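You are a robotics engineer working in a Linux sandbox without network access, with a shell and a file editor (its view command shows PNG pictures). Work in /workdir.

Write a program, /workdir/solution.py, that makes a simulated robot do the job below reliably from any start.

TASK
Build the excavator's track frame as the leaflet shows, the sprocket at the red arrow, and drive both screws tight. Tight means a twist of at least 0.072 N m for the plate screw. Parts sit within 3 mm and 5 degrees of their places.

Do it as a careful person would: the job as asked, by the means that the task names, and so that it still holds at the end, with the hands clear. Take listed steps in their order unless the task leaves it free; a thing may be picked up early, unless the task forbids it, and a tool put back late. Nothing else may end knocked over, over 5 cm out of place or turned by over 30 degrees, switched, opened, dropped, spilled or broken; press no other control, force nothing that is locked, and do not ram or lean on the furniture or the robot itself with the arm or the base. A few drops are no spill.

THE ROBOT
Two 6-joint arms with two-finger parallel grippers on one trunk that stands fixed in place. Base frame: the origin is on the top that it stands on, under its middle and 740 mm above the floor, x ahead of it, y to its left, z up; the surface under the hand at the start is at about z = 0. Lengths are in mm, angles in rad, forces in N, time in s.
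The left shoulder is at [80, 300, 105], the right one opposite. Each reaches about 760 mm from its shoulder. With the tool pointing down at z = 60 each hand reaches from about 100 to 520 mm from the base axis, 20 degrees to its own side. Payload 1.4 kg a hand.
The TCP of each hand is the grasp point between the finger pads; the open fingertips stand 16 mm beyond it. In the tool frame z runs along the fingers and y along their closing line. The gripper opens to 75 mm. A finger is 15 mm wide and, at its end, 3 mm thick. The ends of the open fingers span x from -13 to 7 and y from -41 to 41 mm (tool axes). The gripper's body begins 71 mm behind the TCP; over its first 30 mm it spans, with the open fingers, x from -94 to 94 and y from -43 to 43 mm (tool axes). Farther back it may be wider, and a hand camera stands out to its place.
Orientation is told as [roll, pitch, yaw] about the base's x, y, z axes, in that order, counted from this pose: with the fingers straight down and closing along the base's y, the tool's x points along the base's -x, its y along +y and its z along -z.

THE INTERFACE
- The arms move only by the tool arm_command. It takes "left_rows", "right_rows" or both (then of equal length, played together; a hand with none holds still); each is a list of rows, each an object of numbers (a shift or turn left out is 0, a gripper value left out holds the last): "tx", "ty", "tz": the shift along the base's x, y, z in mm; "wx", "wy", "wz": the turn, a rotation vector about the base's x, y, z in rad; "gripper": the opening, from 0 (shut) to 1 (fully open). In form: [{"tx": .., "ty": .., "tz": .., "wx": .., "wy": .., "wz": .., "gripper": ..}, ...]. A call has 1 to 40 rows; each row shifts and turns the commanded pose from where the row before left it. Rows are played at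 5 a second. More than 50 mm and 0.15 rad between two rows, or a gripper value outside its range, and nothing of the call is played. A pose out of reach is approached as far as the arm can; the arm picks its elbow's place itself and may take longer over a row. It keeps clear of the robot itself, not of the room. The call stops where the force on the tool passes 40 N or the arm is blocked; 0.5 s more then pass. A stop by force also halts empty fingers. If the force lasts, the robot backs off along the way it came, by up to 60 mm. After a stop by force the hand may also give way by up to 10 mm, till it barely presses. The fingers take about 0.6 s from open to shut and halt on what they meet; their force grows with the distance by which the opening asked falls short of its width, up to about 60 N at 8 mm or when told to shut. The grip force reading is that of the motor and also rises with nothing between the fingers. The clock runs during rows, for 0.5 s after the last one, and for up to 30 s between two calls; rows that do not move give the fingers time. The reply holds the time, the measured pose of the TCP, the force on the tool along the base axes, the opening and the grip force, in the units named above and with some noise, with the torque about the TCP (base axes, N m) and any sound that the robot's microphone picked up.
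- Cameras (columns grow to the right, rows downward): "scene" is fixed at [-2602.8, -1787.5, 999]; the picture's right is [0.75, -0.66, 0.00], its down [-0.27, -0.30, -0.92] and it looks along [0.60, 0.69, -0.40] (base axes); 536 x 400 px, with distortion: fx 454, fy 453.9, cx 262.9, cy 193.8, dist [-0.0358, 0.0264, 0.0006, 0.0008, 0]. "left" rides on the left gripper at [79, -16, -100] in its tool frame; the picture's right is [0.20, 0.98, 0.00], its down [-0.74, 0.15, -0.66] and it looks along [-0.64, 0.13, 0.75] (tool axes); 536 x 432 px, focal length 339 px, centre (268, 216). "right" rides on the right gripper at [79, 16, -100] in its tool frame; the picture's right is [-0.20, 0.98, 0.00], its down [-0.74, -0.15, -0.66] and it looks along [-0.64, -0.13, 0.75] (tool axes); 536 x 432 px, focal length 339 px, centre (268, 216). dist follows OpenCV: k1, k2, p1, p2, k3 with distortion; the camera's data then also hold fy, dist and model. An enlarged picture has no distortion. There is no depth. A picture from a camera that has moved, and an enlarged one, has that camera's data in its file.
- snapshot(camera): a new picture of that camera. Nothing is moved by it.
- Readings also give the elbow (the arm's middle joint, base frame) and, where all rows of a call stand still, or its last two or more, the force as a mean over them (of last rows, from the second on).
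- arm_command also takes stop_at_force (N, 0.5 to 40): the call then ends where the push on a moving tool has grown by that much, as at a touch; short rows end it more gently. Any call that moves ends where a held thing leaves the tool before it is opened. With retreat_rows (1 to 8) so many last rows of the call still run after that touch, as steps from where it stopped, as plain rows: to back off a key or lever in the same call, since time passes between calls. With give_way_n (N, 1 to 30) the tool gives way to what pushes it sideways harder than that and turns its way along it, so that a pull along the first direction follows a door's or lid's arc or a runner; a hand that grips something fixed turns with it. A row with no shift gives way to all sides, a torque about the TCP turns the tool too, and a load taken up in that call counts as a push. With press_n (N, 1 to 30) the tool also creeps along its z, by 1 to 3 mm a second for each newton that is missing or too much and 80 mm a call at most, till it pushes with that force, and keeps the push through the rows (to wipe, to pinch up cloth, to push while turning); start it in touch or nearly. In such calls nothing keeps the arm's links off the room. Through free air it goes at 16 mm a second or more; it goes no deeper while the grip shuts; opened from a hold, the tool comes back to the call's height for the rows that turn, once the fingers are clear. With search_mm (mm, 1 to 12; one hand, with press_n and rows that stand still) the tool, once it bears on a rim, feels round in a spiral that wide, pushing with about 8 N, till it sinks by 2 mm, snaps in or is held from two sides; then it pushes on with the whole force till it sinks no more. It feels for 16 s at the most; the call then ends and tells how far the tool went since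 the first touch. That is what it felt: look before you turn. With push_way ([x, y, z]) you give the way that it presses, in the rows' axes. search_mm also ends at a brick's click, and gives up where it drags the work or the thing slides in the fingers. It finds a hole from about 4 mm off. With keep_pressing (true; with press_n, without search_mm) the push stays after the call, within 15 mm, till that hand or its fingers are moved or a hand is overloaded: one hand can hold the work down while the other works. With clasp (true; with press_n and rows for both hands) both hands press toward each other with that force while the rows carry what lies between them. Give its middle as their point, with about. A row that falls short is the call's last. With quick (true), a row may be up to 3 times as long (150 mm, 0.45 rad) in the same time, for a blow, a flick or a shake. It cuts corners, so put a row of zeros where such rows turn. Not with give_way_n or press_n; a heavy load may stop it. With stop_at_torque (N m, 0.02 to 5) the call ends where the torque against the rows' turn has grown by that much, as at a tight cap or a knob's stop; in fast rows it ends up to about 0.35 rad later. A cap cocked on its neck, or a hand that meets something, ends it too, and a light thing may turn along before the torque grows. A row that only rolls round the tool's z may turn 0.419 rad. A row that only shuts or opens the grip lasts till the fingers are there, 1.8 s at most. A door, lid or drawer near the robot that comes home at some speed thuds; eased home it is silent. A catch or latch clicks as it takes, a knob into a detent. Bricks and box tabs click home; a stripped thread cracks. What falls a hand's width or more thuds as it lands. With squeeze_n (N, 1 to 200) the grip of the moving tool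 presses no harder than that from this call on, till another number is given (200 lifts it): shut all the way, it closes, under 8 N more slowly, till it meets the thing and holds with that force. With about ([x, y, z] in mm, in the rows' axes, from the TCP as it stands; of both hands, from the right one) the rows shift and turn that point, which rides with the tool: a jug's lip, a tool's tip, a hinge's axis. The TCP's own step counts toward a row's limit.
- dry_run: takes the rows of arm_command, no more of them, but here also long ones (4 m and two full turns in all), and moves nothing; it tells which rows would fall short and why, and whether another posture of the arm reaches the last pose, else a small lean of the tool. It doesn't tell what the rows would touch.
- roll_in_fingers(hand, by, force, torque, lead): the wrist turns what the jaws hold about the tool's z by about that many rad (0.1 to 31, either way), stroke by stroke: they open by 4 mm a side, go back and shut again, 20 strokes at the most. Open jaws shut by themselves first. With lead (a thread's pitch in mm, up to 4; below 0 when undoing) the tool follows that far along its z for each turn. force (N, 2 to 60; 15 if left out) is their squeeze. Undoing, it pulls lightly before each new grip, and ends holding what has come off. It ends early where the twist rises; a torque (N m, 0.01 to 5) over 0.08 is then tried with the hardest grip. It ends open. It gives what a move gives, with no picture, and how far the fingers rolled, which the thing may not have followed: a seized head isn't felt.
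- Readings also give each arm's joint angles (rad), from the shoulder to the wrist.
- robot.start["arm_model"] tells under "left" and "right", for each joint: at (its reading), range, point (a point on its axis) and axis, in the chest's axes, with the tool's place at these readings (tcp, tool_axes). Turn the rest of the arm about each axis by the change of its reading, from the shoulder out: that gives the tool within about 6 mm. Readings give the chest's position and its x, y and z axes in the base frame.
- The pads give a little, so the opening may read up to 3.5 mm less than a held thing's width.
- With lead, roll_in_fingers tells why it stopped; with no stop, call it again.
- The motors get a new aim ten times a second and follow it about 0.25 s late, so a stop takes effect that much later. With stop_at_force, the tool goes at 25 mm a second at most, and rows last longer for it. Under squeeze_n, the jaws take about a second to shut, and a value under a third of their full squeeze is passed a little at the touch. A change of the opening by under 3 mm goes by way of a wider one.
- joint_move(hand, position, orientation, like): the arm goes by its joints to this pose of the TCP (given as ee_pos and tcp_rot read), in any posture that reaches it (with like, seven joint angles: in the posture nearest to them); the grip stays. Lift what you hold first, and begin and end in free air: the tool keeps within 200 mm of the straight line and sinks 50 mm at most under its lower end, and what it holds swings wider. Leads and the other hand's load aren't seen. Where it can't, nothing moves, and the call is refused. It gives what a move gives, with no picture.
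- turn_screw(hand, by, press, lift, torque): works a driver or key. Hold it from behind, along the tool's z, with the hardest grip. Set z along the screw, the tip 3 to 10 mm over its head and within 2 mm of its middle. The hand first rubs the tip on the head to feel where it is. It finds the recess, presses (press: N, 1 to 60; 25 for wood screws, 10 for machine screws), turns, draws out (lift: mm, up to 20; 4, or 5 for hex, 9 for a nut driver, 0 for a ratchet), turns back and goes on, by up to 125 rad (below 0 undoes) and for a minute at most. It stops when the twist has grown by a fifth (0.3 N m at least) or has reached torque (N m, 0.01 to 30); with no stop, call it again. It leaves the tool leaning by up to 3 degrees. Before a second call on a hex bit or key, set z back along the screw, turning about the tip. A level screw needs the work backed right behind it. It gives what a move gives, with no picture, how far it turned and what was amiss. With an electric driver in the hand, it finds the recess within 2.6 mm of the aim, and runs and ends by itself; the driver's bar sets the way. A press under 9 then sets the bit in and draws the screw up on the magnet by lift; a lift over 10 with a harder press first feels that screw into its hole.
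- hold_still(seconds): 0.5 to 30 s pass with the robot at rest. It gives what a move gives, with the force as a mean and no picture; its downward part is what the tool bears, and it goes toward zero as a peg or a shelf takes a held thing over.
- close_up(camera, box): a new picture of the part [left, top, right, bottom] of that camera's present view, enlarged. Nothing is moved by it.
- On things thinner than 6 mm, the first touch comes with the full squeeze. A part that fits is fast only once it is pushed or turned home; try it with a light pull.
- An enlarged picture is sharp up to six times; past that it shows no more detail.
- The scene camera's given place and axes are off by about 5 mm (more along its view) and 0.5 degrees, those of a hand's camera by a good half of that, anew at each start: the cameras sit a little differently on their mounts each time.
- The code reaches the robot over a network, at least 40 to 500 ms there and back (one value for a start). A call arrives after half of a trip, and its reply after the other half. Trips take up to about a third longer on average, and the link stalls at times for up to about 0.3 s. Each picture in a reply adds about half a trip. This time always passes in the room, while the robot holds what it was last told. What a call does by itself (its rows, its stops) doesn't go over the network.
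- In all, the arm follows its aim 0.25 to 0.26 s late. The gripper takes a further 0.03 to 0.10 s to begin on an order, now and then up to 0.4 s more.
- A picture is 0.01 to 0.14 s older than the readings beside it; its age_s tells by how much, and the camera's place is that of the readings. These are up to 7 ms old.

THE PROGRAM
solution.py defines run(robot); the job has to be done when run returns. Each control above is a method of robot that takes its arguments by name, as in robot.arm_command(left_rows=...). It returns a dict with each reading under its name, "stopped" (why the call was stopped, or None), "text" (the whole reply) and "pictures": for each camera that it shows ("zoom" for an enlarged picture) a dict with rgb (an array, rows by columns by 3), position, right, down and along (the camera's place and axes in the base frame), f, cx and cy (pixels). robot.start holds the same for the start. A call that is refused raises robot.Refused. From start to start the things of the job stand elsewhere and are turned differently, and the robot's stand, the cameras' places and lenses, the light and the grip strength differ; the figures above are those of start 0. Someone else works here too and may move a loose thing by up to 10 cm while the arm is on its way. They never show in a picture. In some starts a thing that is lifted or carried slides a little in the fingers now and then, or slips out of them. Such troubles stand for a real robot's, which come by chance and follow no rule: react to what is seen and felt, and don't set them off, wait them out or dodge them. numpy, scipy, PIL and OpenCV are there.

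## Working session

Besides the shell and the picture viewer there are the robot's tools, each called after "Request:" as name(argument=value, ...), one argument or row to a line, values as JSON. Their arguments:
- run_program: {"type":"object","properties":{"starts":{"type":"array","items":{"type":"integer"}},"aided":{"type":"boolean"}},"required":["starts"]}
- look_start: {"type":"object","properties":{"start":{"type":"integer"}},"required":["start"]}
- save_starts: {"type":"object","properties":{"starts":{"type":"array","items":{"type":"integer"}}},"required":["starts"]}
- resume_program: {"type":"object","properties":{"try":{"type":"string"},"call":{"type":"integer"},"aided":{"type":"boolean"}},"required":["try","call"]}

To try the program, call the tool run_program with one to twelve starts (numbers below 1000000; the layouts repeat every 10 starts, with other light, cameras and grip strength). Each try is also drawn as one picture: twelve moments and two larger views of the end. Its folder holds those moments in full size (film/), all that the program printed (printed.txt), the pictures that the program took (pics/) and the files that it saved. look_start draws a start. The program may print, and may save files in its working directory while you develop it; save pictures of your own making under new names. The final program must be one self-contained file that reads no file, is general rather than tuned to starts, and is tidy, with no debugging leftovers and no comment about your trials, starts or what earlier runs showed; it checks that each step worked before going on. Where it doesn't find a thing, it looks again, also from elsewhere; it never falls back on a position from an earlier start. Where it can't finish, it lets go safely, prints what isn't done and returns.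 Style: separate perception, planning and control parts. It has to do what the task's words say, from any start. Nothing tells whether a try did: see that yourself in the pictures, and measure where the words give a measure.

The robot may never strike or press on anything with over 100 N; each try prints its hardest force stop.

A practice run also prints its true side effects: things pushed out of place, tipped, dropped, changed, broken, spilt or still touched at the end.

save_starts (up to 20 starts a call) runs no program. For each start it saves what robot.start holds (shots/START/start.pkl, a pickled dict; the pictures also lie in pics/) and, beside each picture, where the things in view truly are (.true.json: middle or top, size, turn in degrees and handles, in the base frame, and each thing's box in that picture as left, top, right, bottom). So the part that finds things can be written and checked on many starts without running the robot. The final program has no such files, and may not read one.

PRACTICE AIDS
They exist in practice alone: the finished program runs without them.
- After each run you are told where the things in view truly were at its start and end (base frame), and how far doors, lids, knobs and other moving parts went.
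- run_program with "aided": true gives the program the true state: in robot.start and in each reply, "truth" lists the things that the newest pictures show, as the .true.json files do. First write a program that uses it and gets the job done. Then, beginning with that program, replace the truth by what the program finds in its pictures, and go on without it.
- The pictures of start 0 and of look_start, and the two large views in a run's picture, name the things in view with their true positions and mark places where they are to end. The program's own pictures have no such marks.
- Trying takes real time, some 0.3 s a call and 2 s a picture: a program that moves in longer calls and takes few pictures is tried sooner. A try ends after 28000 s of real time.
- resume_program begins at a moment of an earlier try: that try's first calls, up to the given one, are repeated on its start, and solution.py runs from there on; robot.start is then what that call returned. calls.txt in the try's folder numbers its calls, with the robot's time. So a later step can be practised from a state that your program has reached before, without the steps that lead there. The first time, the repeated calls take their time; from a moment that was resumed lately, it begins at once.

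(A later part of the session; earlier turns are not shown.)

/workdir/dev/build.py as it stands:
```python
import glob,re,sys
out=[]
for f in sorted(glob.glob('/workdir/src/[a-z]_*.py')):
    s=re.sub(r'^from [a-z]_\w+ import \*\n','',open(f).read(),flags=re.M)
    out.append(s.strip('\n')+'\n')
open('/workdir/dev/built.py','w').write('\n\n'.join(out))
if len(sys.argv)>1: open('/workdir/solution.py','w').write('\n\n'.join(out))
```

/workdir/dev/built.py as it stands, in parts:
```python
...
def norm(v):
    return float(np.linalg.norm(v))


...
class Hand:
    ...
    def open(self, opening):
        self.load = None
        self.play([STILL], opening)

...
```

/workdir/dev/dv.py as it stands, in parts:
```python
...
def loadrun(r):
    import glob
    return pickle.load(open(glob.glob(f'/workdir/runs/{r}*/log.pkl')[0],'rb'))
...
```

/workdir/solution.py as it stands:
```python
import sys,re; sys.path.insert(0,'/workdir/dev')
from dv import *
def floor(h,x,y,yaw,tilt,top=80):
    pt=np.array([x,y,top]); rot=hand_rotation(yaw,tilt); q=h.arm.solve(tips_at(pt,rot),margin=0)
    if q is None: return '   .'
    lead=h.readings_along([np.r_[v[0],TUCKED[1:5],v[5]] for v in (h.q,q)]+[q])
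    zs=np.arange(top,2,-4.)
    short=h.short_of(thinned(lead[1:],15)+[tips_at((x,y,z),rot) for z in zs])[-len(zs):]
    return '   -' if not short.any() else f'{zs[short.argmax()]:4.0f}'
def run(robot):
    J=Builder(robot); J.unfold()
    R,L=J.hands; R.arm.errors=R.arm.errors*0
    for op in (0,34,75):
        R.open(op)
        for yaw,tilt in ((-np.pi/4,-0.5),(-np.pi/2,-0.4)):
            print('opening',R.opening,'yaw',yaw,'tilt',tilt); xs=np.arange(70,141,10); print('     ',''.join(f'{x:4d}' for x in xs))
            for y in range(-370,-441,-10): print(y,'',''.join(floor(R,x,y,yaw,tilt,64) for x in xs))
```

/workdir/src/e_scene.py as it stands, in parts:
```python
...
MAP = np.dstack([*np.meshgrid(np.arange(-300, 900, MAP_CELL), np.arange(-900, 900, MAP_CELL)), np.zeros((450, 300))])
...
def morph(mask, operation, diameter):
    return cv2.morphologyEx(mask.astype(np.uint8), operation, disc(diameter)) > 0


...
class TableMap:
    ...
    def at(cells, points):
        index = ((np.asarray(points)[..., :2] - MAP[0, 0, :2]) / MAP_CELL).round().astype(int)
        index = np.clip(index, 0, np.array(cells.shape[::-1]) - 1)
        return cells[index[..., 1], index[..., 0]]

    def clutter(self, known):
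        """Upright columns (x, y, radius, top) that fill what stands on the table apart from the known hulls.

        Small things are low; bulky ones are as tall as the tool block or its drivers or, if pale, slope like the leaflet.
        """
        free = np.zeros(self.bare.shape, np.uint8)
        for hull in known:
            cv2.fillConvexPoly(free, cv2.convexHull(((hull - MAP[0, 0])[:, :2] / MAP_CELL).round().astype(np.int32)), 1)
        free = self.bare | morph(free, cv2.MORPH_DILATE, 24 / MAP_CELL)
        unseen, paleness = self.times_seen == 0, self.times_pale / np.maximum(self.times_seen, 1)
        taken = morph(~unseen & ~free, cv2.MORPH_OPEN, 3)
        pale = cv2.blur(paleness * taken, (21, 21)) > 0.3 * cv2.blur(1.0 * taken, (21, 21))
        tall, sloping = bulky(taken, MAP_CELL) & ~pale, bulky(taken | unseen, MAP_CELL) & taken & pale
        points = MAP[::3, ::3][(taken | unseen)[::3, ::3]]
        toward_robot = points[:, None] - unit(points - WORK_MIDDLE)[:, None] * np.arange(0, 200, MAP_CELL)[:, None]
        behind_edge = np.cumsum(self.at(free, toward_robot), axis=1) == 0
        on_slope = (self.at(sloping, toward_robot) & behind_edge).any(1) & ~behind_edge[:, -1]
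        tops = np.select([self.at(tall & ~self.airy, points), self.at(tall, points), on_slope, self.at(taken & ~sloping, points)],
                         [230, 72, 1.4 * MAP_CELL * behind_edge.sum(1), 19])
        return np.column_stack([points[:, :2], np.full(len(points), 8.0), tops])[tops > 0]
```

View /tmp/a.png

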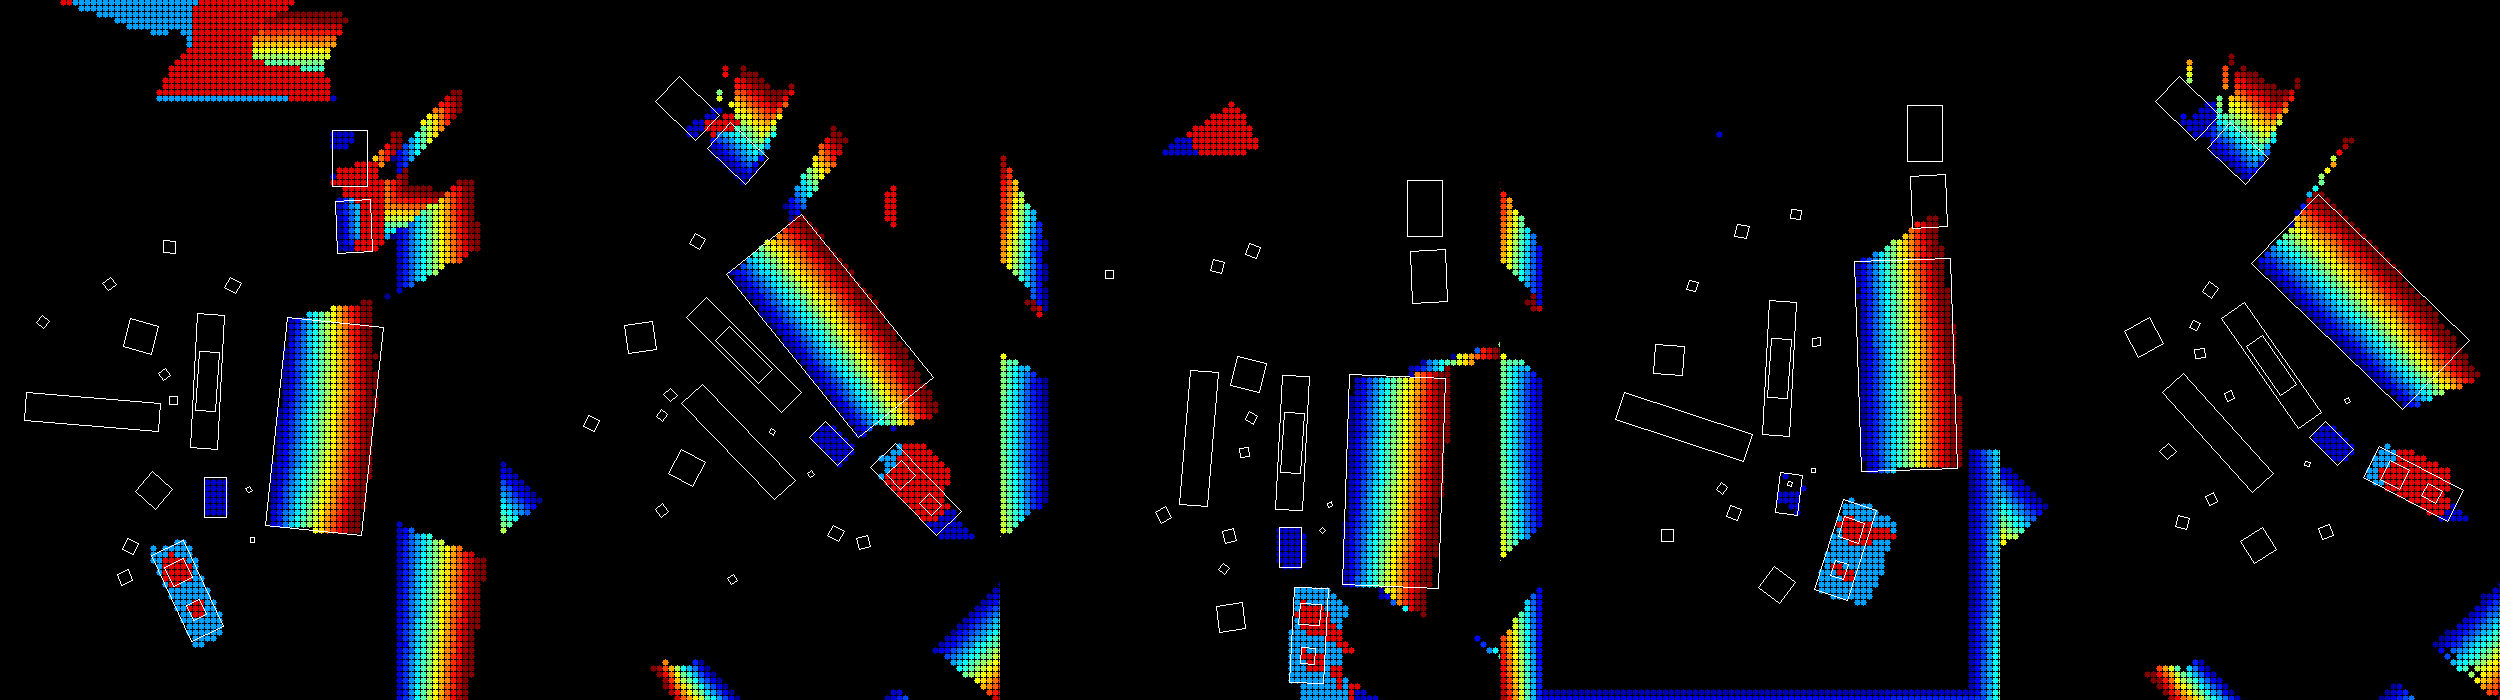

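```bash
cd /workdir; python - <<'E'
p='/workdir/src/e_scene.py'; s=open(p).read()
s=s.replace('''        points = MAP[::3, ::3][(taken | unseen)[::3, ::3]]
''','''        drivers = tall & morph(tall & ~self.airy, cv2.MORPH_DILATE, 3)
        points = MAP[::3, ::3][(taken | unseen)[::3, ::3]]
''')
s=s.replace("self.at(tall & ~self.airy, points), self.at(tall, points)","self.at(drivers, points), self.at(tall, points)")
open(p,'w').write(s)
E
cd dev; python build.py; python - <<'E'
from dv import *
import glob
A=[]
for r in ['031_start11','031_start12','031_start20','032_start14','032_start16','032_start17','032_start18','036_start13','036_start17','038_start11','038_start18','038_start15','038_start19','038_start10']:
    T=loadrun(r)['trace']
    for k,g in itertools.groupby(enumerate(T),lambda it:(it[1]['by'],it[1]['pic'])):
        if k[0]!='lower': continue
        g=list(g); i0=g[0][0]; g=[t for _,t in g]
        gave=g[-1]['cmd'][2]>1
        A.append((r,k[1],gave,T[i0-1]['F'][2],max(t['F'][2] for t in g),g[-1]['F'][2],g[-1]['pt'].round()))
ok=[a for a in A if not a[2]]
print(len(A),len(ok),np.percentile([a[4] for a in ok],[50,90,97,99,100]))
for a in A:
    if a[2] or a[4]>11: print(a)
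T=loadrun('038_start15')['trace']
for t in T:
    if t['by']=='lower' and norm(t['pt'][:2]-(156,-131))<5 and t['op']>20: print(t['pic'],'cmd',t['cmd'][:3].round(1),'did',t['did'][:3].round(1),'pt',t['pt'].round(1),'F',t['F'])
E
```

```text
389 368 [ 2.3   4.13 10.   15.5  37.  ]
('031_start11', 148, np.True_, np.float64(1.4), np.float64(12.8), np.float64(2.4), array([ 317., -186.,   28.]))
('031_start12', 75, np.True_, np.float64(-1.5), np.float64(11.4), np.float64(5.3), array([ 395., -217.,   26.]))
('031_start12', 142, np.True_, np.float64(1.1), np.float64(14.1), np.float64(10.1), array([ 317., -169.,   29.]))
('031_start12', 155, np.False_, np.float64(2.4), np.float64(12.7), np.float64(12.7), array([ 265., -126.,   27.]))
('031_start20', 154, np.True_, np.float64(1.1), np.float64(13.2), np.float64(8.8), array([ 260., -148.,   28.]))
('032_start17', 83, np.True_, np.float64(-0.4), np.float64(7.7), np.float64(0.8), array([ 316., -117.,   28.]))
('032_start17', 85, np.True_, np.float64(-2.4), np.float64(12.7), np.float64(1.7), array([ 316., -118.,   28.]))
('032_start17', 87, np.True_, np.float64(-1.5), np.float64(9.0), np.float64(-0.3), array([ 316., -116.,   28.]))
('032_start17', 89, np.True_, np.float64(-2.0), np.float64(10.0), np.float64(-1.3), array([ 316., -115.,   27.]))
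('032_start17', 91, np.True_, np.float64(-1.2), np.float64(7.1), np.float64(-1.5), array([ 317., -116.,   28.]))
('032_start17', 97, np.True_, np.float64(-2.5), np.float64(10.7), np.float64(2.7), array([ 315., -117.,   28.]))
('032_start17', 99, np.True_, np.float64(-1.9), np.float64(8.7), np.float64(2.5), array([ 317., -117.,   28.]))
('032_start17', 136, np.False_, np.float64(-1.4), np.float64(15.9), np.float64(15.9), array([ 250., -295.,    5.]))
('032_start17', 181, np.True_, np.float64(2.1), np.float64(18.7), np.float64(8.6), array([ 287., -272.,   29.]))
('032_start18', 71, np.True_, np.float64(-1.7), np.float64(19.2), np.float64(-2.9), array([ 412., -272.,   21.]))
('032_start18', 73, np.True_, np.float64(-1.3), np.float64(14.1), np.float64(3.5), array([ 410., -271.,   27.]))
('032_start18', 82, np.False_, np.float64(-2.1), np.float64(19.9), np.float64(5.4), array([246., -94.,   8.]))
('036_start13', 104, np.True_, np.float64(-2.4), np.float64(2.1), np.float64(-3.0), array([344., 252.,  27.]))
('036_start17', 128, np.False_, np.float64(-2.1), np.float64(16.0), np.float64(16.0), array([ 250., -296.,    5.]))
('038_start11', 80, np.True_, np.float64(-2.4), np.float64(21.3), np.float64(7.6), array([203., -79.,  27.]))
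('038_start11', 172, np.False_, np.float64(0.7), np.float64(14.3), np.float64(14.3), array([ 274., -137.,   27.]))
('038_start11', 198, np.True_, np.float64(1.3), np.float64(18.1), np.float64(10.5), array([ 318., -187.,   30.]))
('038_start18', 82, np.True_, np.float64(0.0), np.float64(11.4), np.float64(5.3), array([ 410., -272.,   26.]))
('038_start18', 84, np.True_, np.float64(-2.9), np.float64(15.1), np.float64(5.7), array([ 412., -269.,   26.]))
('038_start18', 202, np.True_, np.float64(4.6), np.float64(13.2), np.float64(8.4), array([301., -60.,   8.]))
('038_start18', 216, np.False_, np.float64(1.3), np.float64(11.1), np.float64(11.1), array([ 295., -167.,   27.]))
('038_start15', 125, np.False_, np.float64(-2.1), np.float64(37.0), np.float64(17.1), array([ 153., -134.,   27.]))
('038_start15', 134, np.False_, np.float64(-1.6), np.float64(15.3), np.float64(15.3), array([ 156., -279.,    4.]))
('038_start19', 77, np.False_, np.float64(-0.3), np.float64(13.3), np.float64(9.3), array([ 343., -217.,    7.]))
('038_start10', 102, np.False_, np.float64(-0.6), np.float64(12.0), np.float64(0.6), array([ 236., -299.,    8.]))
('038_start10', 299, np.True_, np.float64(-0.3), np.float64(6.6), np.float64(-1.1), array([ 348., -135.,    3.]))
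125 cmd [-0.3 -0.4 -1.5] did [-0.1 -0.3 -0.5] pt [ 155.3 -130.5   28.2] F [1.6 3.3 4.3]
125 cmd [-0.2 -0.2 -1.5] did [-0.   0.2 -0.6] pt [ 155.3 -130.2   27.6] F [0.6 0.9 7. ]
125 cmd [-0.2 -0.3 -1.5] did [ 0.  -0.4 -0.2] pt [ 155.4 -130.7   27.4] F [ 3.1  2.8 10.6]
125 cmd [-0.2 -0.  -1.5] did [ 0.2 -0.1 -0.4] pt [ 155.4 -130.7   27. ] F [ 1.4  4.8 18.1]
125 cmd [-0.3 -0.  -1.5] did [-1.  -1.1 -1. ] pt [ 154.4 -131.8   25.9] F [ 1.6  3.7 21.8]
125 cmd [0.4 0.7 0. ] did [0.2 1.  0.8] pt [ 154.7 -130.9   26.7] F [ 2.3  0.6 21.4]
125 cmd [ 0.2  0.1 -1.5] did [-0.4 -1.1 -1.3] pt [ 154.2 -132.1   25.5] F [ 2.4  1.7 23.5]
125 cmd [0.6 0.9 0. ] did [-0.2 -0.1  0.2] pt [ 154.1 -132.1   25.6] F [ 0.9  1.9 23.3]
125 cmd [0.7 0.9 0. ] did [0.8 0.1 0.2] pt [ 154.8 -132.1   25.9] F [-1.   2.5 22.9]
125 cmd [0.1 0.9 0. ] did [-0.4 -0.1 -0.5] pt [ 154.4 -132.3   25.4] F [ 1.3  1.  24.1]
125 cmd [0.4 0.9 0. ] did [-0.8 -0.   0.5] pt [ 153.6 -132.1   25.9] F [ 2.   1.9 24.6]
125 cmd [0.9 0.9 0. ] did [0.2 1.  0.4] pt [ 154.1 -131.2   26.2] F [ 1.2  1.8 23.6]
125 cmd [0.7 0.3 0. ] did [ 0.5 -0.2 -0. ] pt [ 154.6 -131.5   26.2] F [-0.1  1.5 23.9]
125 cmd [0.3 0.4 0. ] did [0. 0. 0.] pt [ 154.6 -131.5   26.2] F [ 0.1  2.1 23.5]
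125 cmd [0.3 0.4 0. ] did [0.9 0.6 0.6] pt [ 155.4 -130.7   26.8] F [ 0.9  3.3 21.3]
125 cmd [-0.3 -0.  -1.5] did [-1.6 -1.5 -1.4] pt [ 153.8 -132.3   25.5] F [ 2.4  3.8 24.7]
125 cmd [0.8 1.1 0. ] did [0.3 1.1 0.3] pt [ 154.1 -131.2   25.8] F [ 0.9  1.  23.9]
125 cmd [0.6 0.3 0. ] did [0.3 0.5 0.5] pt [ 154.3 -130.8   26.3] F [ 0.6  0.8 23.6]
125 cmd [ 0.4 -0.   0. ] did [-0.1 -1.1 -0.4] pt [ 154.3 -131.9   25.8] F [ 1.6  2.1 25.2]
125 cmd [ 0.5  0.7 -1.5] did [-0.4 -0.5 -0.7] pt [ 153.9 -132.4   25.1] F [ 0.9  1.5 25.6]
125 cmd [ 0.8  1.1 -1.5] did [ 0.1 -0.2 -1.1] pt [ 153.8 -132.7   24.1] F [ 1.3  2.  27.5]
125 cmd [ 0.8  1.2 -1.5] did [-0.4 -0.  -0.8] pt [ 153.5 -132.8   23.3] F [ 1.7  4.  29.7]
125 cmd [ 1.   1.3 -1.5] did [-0.2 -0.  -0.2] pt [ 153.3 -132.7   23.1] F [ 0.3  1.3 31.7]
125 cmd [ 1.2  1.3 -1.4] did [-0.1 -0.  -0.1] pt [ 153.2 -132.6   23. ] F [ 0.1  1.6 37. ]
125 cmd [ 1.3  1.3 -1.3] did [-0.  -1.3  4. ] pt [ 153.2 -134.1   27. ] F [-0.1 -0.2 17.1]
131 cmd [-0.  -0.2 -1.5] did [ 0.1 -0.4 -0.9] pt [ 155.2 -132.4   28.8] F [ 0.8  1.  -0.2]
131 cmd [-0.1  0.1 -1.5] did [-0.2 -0.2 -0.9] pt [ 154.9 -132.6   27.9] F [1.8 2.7 0.2]
131 cmd [ 0.   0.2 -1.5] did [-0.4 -0.1 -1.5] pt [ 154.6 -132.7   26.4] F [-0.2  1.   0.3]
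131 cmd [ 0.3  0.3 -1.5] did [ 0.4  0.6 -1.2] pt [ 155.  -132.    25.2] F [-0.3  0.   1.3]
131 cmd [ 0.  -0.1 -1.5] did [-0.1 -0.1 -1. ] pt [ 154.9 -132.1   24.2] F [ 1.6  1.6 -0.5]
131 cmd [ 0.1 -0.1 -1.1] did [ 0.3 -0.7 -1.1] pt [ 155.2 -132.9   23.1] F [-1.4 -0.8 -0.9]
131 cmd [-0.3  0.3 -5. ] did [ 0.2  0.8 -5.6] pt [ 155.4 -132.1   17.5] F [ 0.5 -0.1  0.3]
131 cmd [-0.4 -0.2 -5. ] did [-0.4 -0.6 -4.6] pt [ 154.9 -132.6   12.9] F [ 0.1 -0.3  1.3]
131 cmd [-0.   0.3 -3.7] did [-0.5  1.1 -3.7] pt [ 154.4 -131.6    9.2] F [ 0.3 -0.6  0.5]
131 cmd [ 0.3 -0.4 -0.8] did [ 0.5 -0.9 -1. ] pt [ 154.9 -132.5    8.2] F [1.4 2.9 1.2]
```

```bash
cd /workdir/runs; grep -n "==\|route\|Setback\|prepare\|UNDONE\|INJECT" 038_start10/printed.txt | cut -c1-230 | sed -n 20,75p; echo; grep -n "==\|route\|Setback\|prepare\|UNDONE\|INJECT" 038_start16/printed.txt | cut -c1-230 | sed -n 30,75p
```

```text
128:    route direct 20 right [ 309. -373.   10.] lies False pick q [-0.35  0.21  2.01  0.96  1.56  0.4 ] gap 27 merit 21+19 tilt 0.00 put q [ 0.85  0.2   1.98  0.98  1.53 -0.3 ] gap 12 at [ 232. -107.   31.]
140:== 6 fitting part 6 (track roller) call 641 sim 924.2 real 925
141:    route direct 19 right [ 175. -329.   11.] lies False pick q [ 0.03 -0.39  2.55  1.03  1.55 -0.83] gap 14 merit 20+19 tilt 0.00 put q [0.58 0.05 2.16 0.96 1.54 0.59] gap 12 at [ 229. -152.   31.]
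153:== 7 fitting part 7 (track roller) call 712 sim 1011.2 real 1012
154:    route direct 14 right [287. 166.  11.] lies False pick q [0.92 0.88 1.03 1.15 1.24 1.86] gap 39 merit 14+14 tilt 0.30 put q [ 0.86  0.14  2.16  1.1   1.73 -0.78] gap 11 at [ 224. -194.   30.]
166:== 8 fitting part 8 (track roller) call 782 sim 1105.2 real 1117
167:    route direct 10 right [359. 197.  11.] lies False pick q [ 1.01  0.89  0.99  0.67  1.52 -0.06] gap 51 merit 13+9 tilt 0.60 put q [-0.05 -0.28  2.48  1.05  0.96 -1.76] gap 12 at [ 221. -253.   28.]
179:== 9 fitting part 9 (carrier roller) call 854 sim 1202.5 real 1209
180:    route direct 19 right [ 297. -438.   11.] lies False pick q [-0.58  0.25  1.95  0.97  1.57  0.41] gap 39 merit 21+19 tilt 0.00 put q [0.58 0.25 1.93 0.99 1.54 0.85] gap 13 at [ 275. -110.   31.]
185:  INJECTED DROP rise carrier roller [ 298. -439.   63.]
186:Setback in fitting part 9 (carrier roller): the held thing left the tool
205:    route direct 16 right [ 70. 150.  12.] lies False pick q [1.36 0.69 1.29 1.16 1.37 1.59] gap 12 merit 16+17 tilt 0.15 put q [0.56 0.39 1.77 1.13 1.45 0.56] gap 12 at [ 277. -111.   31.]
217:== 10 fitting part 10 (carrier roller) call 1000 sim 1415.4 real 1421
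218:    route RELAY 6 right [ 315. -454.    8.] lies True pick q [-0.55  0.36  1.82  0.99  1.57  0.08] gap 13 merit 8+19 tilt 0.00 put q [0.39 0.29 1.92 0.96 1.54 1.74] gap 39 at [ 348. -132.   21.]
229:    route RELAY 14 right [ 346. -133.    8.] lies True pick q [ 0.63  0.39  1.77  1.    1.54 -1.16] gap 35 merit 20+19 tilt 0.00 put q [-0.64  0.28  1.93  0.96  1.57  1.77] gap 20 at [ 348. -468.   21.]
250:    route RELAY 14 right [ 346. -466.    8.] lies True pick q [-0.64  0.27  1.95  0.96  1.57  1.77] gap 23 merit 19+20 tilt 0.00 put q [ 0.58  0.47  1.66  1.04  1.54 -0.6 ] gap 37 at [ 348. -132.   21.]
260:    route RELAY 14 right [ 347. -130.    8.] lies True pick q [ 0.59  0.47  1.66  1.04  1.54 -0.6 ] gap 36 merit 20+19 tilt 0.00 put q [-0.64  0.28  1.93  0.96  1.57  1.77] gap 20 at [ 348. -468.   21.]
282:    route RELAY 14 right [ 345. -466.    8.] lies True pick q [-0.64  0.26  1.95  0.96  1.57  1.77] gap 23 merit 19+20 tilt 0.00 put q [ 0.58  0.47  1.66  1.04  1.54 -0.6 ] gap 37 at [ 348. -132.   21.]
293:    route RELAY 14 right [ 347. -132.    8.] lies True pick q [ 0.58  0.47  1.66  1.04  1.54 -0.61] gap 36 merit 20+19 tilt 0.00 put q [-0.64  0.28  1.93  0.96  1.57  1.77] gap 20 at [ 348. -468.   21.]
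299:Setback in fitting part 10 (carrier roller): no carrier roller can be brought to its place
317:    route RELAY 5 right [ 344. -466.    8.] lies True pick q [-0.65  0.26  1.95  0.96  1.57  1.77] gap 23 merit 7+20 tilt 0.00 put q [ 0.58  0.47  1.66  1.04  1.54 -0.6 ] gap 37 at [ 348. -132.   21.]
328:    route RELAY 6 right [ 348. -131.    8.] lies True pick q [ 0.58  0.47  1.66  1.04  1.54 -0.6 ] gap 35 merit 20+8 tilt 0.00 put q [-0.38  0.29  1.92  0.96  1.56 -1.85] gap 4 at [ 348. -468.   21.]
349:    route RELAY 8 right [ 347. -466.    8.] lies True pick q [-0.09  0.38  2.06  0.78  2.16 -1.55] gap 16 merit 11+10 tilt 0.60 put q [ 0.32  0.08  2.23  0.45  1.   -0.92] gap 23 at [ 345. -142.   23.]
360:    route direct 19 right [ 345. -139.   12.] lies False pick q [ 0.56  0.45  1.67  1.05  1.54 -0.53] gap 38 merit 20+19 tilt 0.00 put q [ 0.24  0.04  2.18  0.96  1.55 -0.06] gap 11 at [ 261. -249.   31.]
372:== 11 laying the side plate on call 1696 sim 2481.3 real 2304
382:== 12 setting screw 1 call 1748 sim 2555.8 real 2369
383:    route direct 16 right [ 494. -361.    7.] lies False pick q [-0.24  0.74  1.22  1.22  1.56  1.42] gap 16 merit 18+16 tilt 0.00 put q [ 0.63  0.16  1.94  1.07  1.54 -0.08] gap 6 at [ 259. -149.   54.]
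388:  INJECTED DROP rise plate screw [ 494. -363.   64.]
389:Setback in setting screw 1: the held thing left the tool
397:    route direct 16 right [ 509. -309.    7.] lies False pick q [-0.11  0.69  1.3   1.18  1.55  1.95] gap 18 merit 18+15 tilt 0.00 put q [ 0.63  0.16  1.95  1.07  1.54 -0.08] gap 6 at [ 259. -149.   54.]
414:== 13 setting screw 2 call 1869 sim 2724.4 real 2531
415:    route direct 14 right [ 495. -362.    7.] lies False pick q [-0.04  0.69  1.29  1.19  1.56 -1.79] gap 8 merit 15+13 tilt 0.00 put q [ 0.4   0.02  2.1   1.06  1.54 -0.07] gap 5 at [ 254. -214.   53.]
430:Setback in setting screw 2: the screw doesn't stand in its hole
470:[405]  prepare left
497:[451][452]Setback in setting screw 2: no plate screw is to be seen
556:    route none
621:[613][614]Setback in setting screw 2: no plate screw is to be seen
678:    route none
745:[775][776]Setback in setting screw 2: no plate screw is to be seen
800:    route none
866:[934][935]Setback in setting screw 2: no plate screw is to be seen
921:    route none
970:    route none
1033:[1152][1153]Setback in setting screw 2: no plate screw is to be seen
1034:UNDONE ['setting screw 2', 'driving screw 1', 'driving screw 2'] sim 6119.5 real 6302

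198:Setback in fitting part 7 (track roller): the held thing left the tool
206:    route direct 8 right [335. 231.  11.] lies False pick q [1.09 0.78 1.28 0.28 1.55 0.03] gap 33 merit 10+7 tilt 0.75 put q [ 0.59 -0.64  2.75  0.41  1.02 -0.64] gap 9 at [ 200. -138.   27.]
218:== 8 fitting part 8 (track roller) call 992 sim 1017.3 real 1121
219:    route direct 20 left [274. 406.  11.] lies False pick q [-0.47  0.1   2.11  0.91  1.56 -0.05] gap 35 merit 21+19 tilt 0.00 put q [1.27 0.77 1.12 1.23 1.52 0.67] gap 15 at [ 157. -113.   31.]
231:== 9 fitting part 9 (carrier roller) call 1062 sim 1082.7 real 1189
232:    route direct 18 right [ 295. -277.   11.] lies False pick q [0.09 0.08 2.14 0.88 1.54 0.01] gap 33 merit 21+17 tilt 0.00 put q [0.36 0.07 2.13 0.9  1.54 0.46] gap 8 at [ 277. -196.   31.]
244:== 10 fitting part 10 (carrier roller) call 1133 sim 1143.0 real 1254
245:    route direct 13 right [484.  15.  12.] lies False pick q [ 0.81  0.87  1.06  1.07  1.82 -1.91] gap 24 merit 14+13 tilt 0.30 put q [0.69 0.01 2.3  1.04 1.34 0.69] gap 9 at [ 148. -153.   30.]
250:  INJECTED DROP rise carrier roller [483.  18.  65.]
251:Setback in fitting part 10 (carrier roller): the held thing left the tool
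256:    route RELAY 8 left [459.  21.   8.] lies True pick q [0.65 0.51 1.66 0.38 1.74 0.26] gap 12 merit 11+10 tilt 0.60 put q [0.73 0.62 1.7  1.11 0.92 1.02] gap 29 at [213.  -8.  23.]
259:Setback in fitting part 10 (carrier roller): the carrier roller isn't where it was seen
266:    route RELAY 8 right [461.  23.   8.] lies True pick q [0.79 0.77 1.2  0.82 2.07 1.02] gap 16 merit 11+10 tilt 0.60 put q [0.68 0.54 1.83 1.05 0.93 1.07] gap 15 at [213. -16.  23.]
269:Setback in fitting part 10 (carrier roller): the carrier roller isn't where it was seen
274:    route RELAY 6 left [460.  22.   8.] lies True pick q [0.68 0.41 1.93 0.02 1.82 0.23] gap 9 merit 7+13 tilt 0.80 put q [0.79 0.51 1.76 1.03 1.08 1.15] gap 51 at [211.  -9.  24.]
276:Setback in fitting part 10 (carrier roller): the carrier roller isn't where it was seen
281:    route RELAY 2 right [461.  23.   8.] lies True pick q [ 0.93  0.73  1.47  0.68  2.11 -1.95] gap 4 merit 1+10 tilt 0.60 put q [ 0.87  0.21  2.04  0.82  0.87 -1.51] gap 24 at [211. -19.  23.]
283:Setback in fitting part 10 (carrier roller): the carrier roller isn't where it was seen
288:    route RELAY -15 right [460.  21.   8.] lies True pick q [ 0.85  0.77  1.26  0.95  1.82 -1.99] gap 5 merit -18+16 tilt 0.30 put q [ 1.36  0.49  1.71  1.08  1.78 -0.9 ] gap 34 at [202. -10.  20.]
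305:    route RELAY 6 right [203. -12.   8.] lies True pick q [ 0.87  0.16  2.13  0.69  0.84 -1.37] gap 12 merit 8+11 tilt 0.70 put q [0.85 0.35 2.05 0.8  0.97 1.41] gap 14 at [163.   7.  23.]
335:    route direct 19 right [161.   7.  12.] lies False pick q [1.2  0.39 1.75 0.96 1.53 0.5 ] gap 35 merit 20+18 tilt 0.00 put q [ 1.07 -0.17  2.36  0.92  1.54  0.05] gap 10 at [ 144. -153.   31.]
347:== 11 laying the side plate on call 1596 sim 1606.2 real 1735
350:Setback in laying the side plate on: the side plate isn't where it was
357:Setback in laying the side plate on: something is in the way at the side plate
364:Setback in laying the side plate on: something is in the way at the side plate
371:Setback in laying the side plate on: something is in the way at the side plate
373:[308][309][310][311]Setback in laying the side plate on: the side plate isn't to be seen
380:Setback in laying the side plate on: something is in the way at the side plate
381:UNDONE ['laying the side plate on', 'setting screw 1', 'setting screw 2', 'driving screw 1', 'driving screw 2'] sim 1833.5 real 1925
```

```bash
cd /workdir/dev; sed -n 250,290p ../runs/038_start16/printed.txt | cut -c1-200
```

```text
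  INJECTED DROP rise carrier roller [483.  18.  65.]
Setback in fitting part 10 (carrier roller): the held thing left the tool
[211]    find_again [ 217.  -154.3    0. ] lean 0.0 yaw 162.3
[212]    find_again [408.9 -37.1  14. ] lean 0.9 yaw -93.2
[213][214]    identify none at [660. 377.  10.]
[215]    identify carrier roller [470.4  17.7   8.3] lean 89.9 yaw 159.7
    route RELAY 8 left [459.  21.   8.] lies True pick q [0.65 0.51 1.66 0.38 1.74 0.26] gap 12 merit 11+10 tilt 0.60 put q [0.73 0.62 1.7  1.11 0.92 1.02] gap 29 at [213.  -8.  23.]
[216]    fit_lying carrier roller [472.   19.9   7. ] lean 89.7 yaw 161.8 share 0.68 n 114
[217]    fit_lying carrier roller [471.4  19.1   8.1] lean 89.5 yaw 162.2 share 0.52 n 83
Setback in fitting part 10 (carrier roller): the carrier roller isn't where it was seen
[218]    find_again [ 216.7 -154.7    0. ] lean 0.0 yaw 162.3
[219]    find_again [408.3 -37.5  13.6] lean 0.9 yaw -92.6
[220][221]    identify none at [661. 385.  10.]
[222]    identify carrier roller [471.7  19.7   8.2] lean 89.9 yaw 160.2
[223]    identify none at [436.  74.  10.]
[224]    identify none at [442. -55.  10.]
    route RELAY 8 right [461.  23.   8.] lies True pick q [0.79 0.77 1.2  0.82 2.07 1.02] gap 16 merit 11+10 tilt 0.60 put q [0.68 0.54 1.83 1.05 0.93 1.07] gap 15 at [213. -16.  23.]
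[225]    fit_lying carrier roller [471.9  19.6   7.7] lean 90.0 yaw 155.9 share 0.73 n 119
[226]    fit_lying carrier roller [470.7  20.    7. ] lean 89.9 yaw 160.2 share 0.49 n 79
Setback in fitting part 10 (carrier roller): the carrier roller isn't where it was seen
[227]    find_again [ 216.8 -154.1    0. ] lean 0.0 yaw 162.4
[228]    find_again [408.6 -37.   14.2] lean 0.9 yaw -93.2
[229][230]    identify none at [660. 381.  10.]
[231]    identify carrier roller [470.6  18.2   8.3] lean 89.9 yaw 159.8
    route RELAY 6 left [460.  22.   8.] lies True pick q [0.68 0.41 1.93 0.02 1.82 0.23] gap 9 merit 7+13 tilt 0.80 put q [0.79 0.51 1.76 1.03 1.08 1.15] gap 51 at [211.  -9.  24.]
[232]    fit_lying carrier roller [472.1  20.8   7.2] lean 89.6 yaw 162.2 share 0.53 n 86
Setback in fitting part 10 (carrier roller): the carrier roller isn't where it was seen
[233]    find_again [ 217.  -154.4    0. ] lean 0.0 yaw 162.3
[234]    find_again [408.6 -37.2  13.7] lean 0.8 yaw -92.6
[235][236]    identify none at [661. 390.  10.]
[237]    identify carrier roller [471.8  19.4   8.3] lean 89.9 yaw 160.3
    route RELAY 2 right [461.  23.   8.] lies True pick q [ 0.93  0.73  1.47  0.68  2.11 -1.95] gap 4 merit 1+10 tilt 0.60 put q [ 0.87  0.21  2.04  0.82  0.87 -1.51] gap 24 at [211. -19.  23.]
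[238]    fit_lying carrier roller [462.3  28.4   8.8] lean 89.9 yaw 176.9 share 0.38 n 53
Setback in fitting part 10 (carrier roller): the carrier roller isn't where it was seen
[239]    find_again [ 216.8 -154.7    0. ] lean 0.0 yaw 162.3
[240]    find_again [409.  -37.6  14.1] lean 0.9 yaw -93.2
[241][242]    identify none at [661. 381.  10.]
[243]    identify carrier roller [448.8  24.7   7.9] lean 90.2 yaw 159.6
    route RELAY -15 right [460.  21.   8.] lies True pick q [ 0.85  0.77  1.26  0.95  1.82 -1.99] gap 5 merit -18+16 tilt 0.30 put q [ 1.36  0.49  1.71  1.08  1.78 -0.9 ] gap 34 at [202. -10.  20.]
[244]    fit_lying carrier roller [450.   25.2   7.8] lean 90.2 yaw 159.6 share 0.78 n 135
[245]    fit_lying carrier roller [449.8  25.2   8.1] lean 90.1 yaw 152.9 share 0.82 n 141
```

```bash
cd /workdir; ls; wc -l src/*.py; ls dev; cat dev/build.py
```

```text
dev
pics
runs
shots
solution.py
src
start0
   132 src/a_geometry.py
   288 src/b_shapes.py
   148 src/c_arm.py
   275 src/d_fit.py
   216 src/e_scene.py
   350 src/f_plan.py
   231 src/g_hand.py
   230 src/h_bench.py
   487 src/i_job.py
  2357 total
__pycache__
arm20.pkl
ba.py
build.py
built.py
cal20.pkl
conv7.py
dv.py
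dv_old.py
errm.py
errm2.py
geo.py
geo1.pkl
geo2.pkl
geo2.py
geo3.py
kin.py
lay.py
layouts.pkl
lib0.py
mont.py
poses0.pkl
poses3.pkl
s7.pkl
self.pkl
sh.py
src_old
src_v2
src_v3
src_v4
src_v5
sv.py
t1.py
t10.py
t11.py
t12.py
t13.py
t14.py
t15.py
t16.py
t17.py
t2.py
t20.py
t21.py
t22.py
t23.py
t24.py
t25.py
t3.py
t4.py
t5.py
t6.py
t7.py
t8.py
t9.py
t_a.py
t_b.py
t_c.py
t_carve.py
t_sag.py
t_tr.py
truecam.py
vis0.py
import glob,re,sys
out=[]
for f in sorted(glob.glob('/workdir/src/[a-z]_*.py')):
    s=re.sub(r'^from [a-z]_\w+ import \*\n','',open(f).read(),flags=re.M)
    out.append(s.strip('\n')+'\n')
open('/workdir/dev/built.py','w').write('\n\n'.join(out))
if len(sys.argv)>1: open('/workdir/solution.py','w').write('\n\n'.join(out))
```

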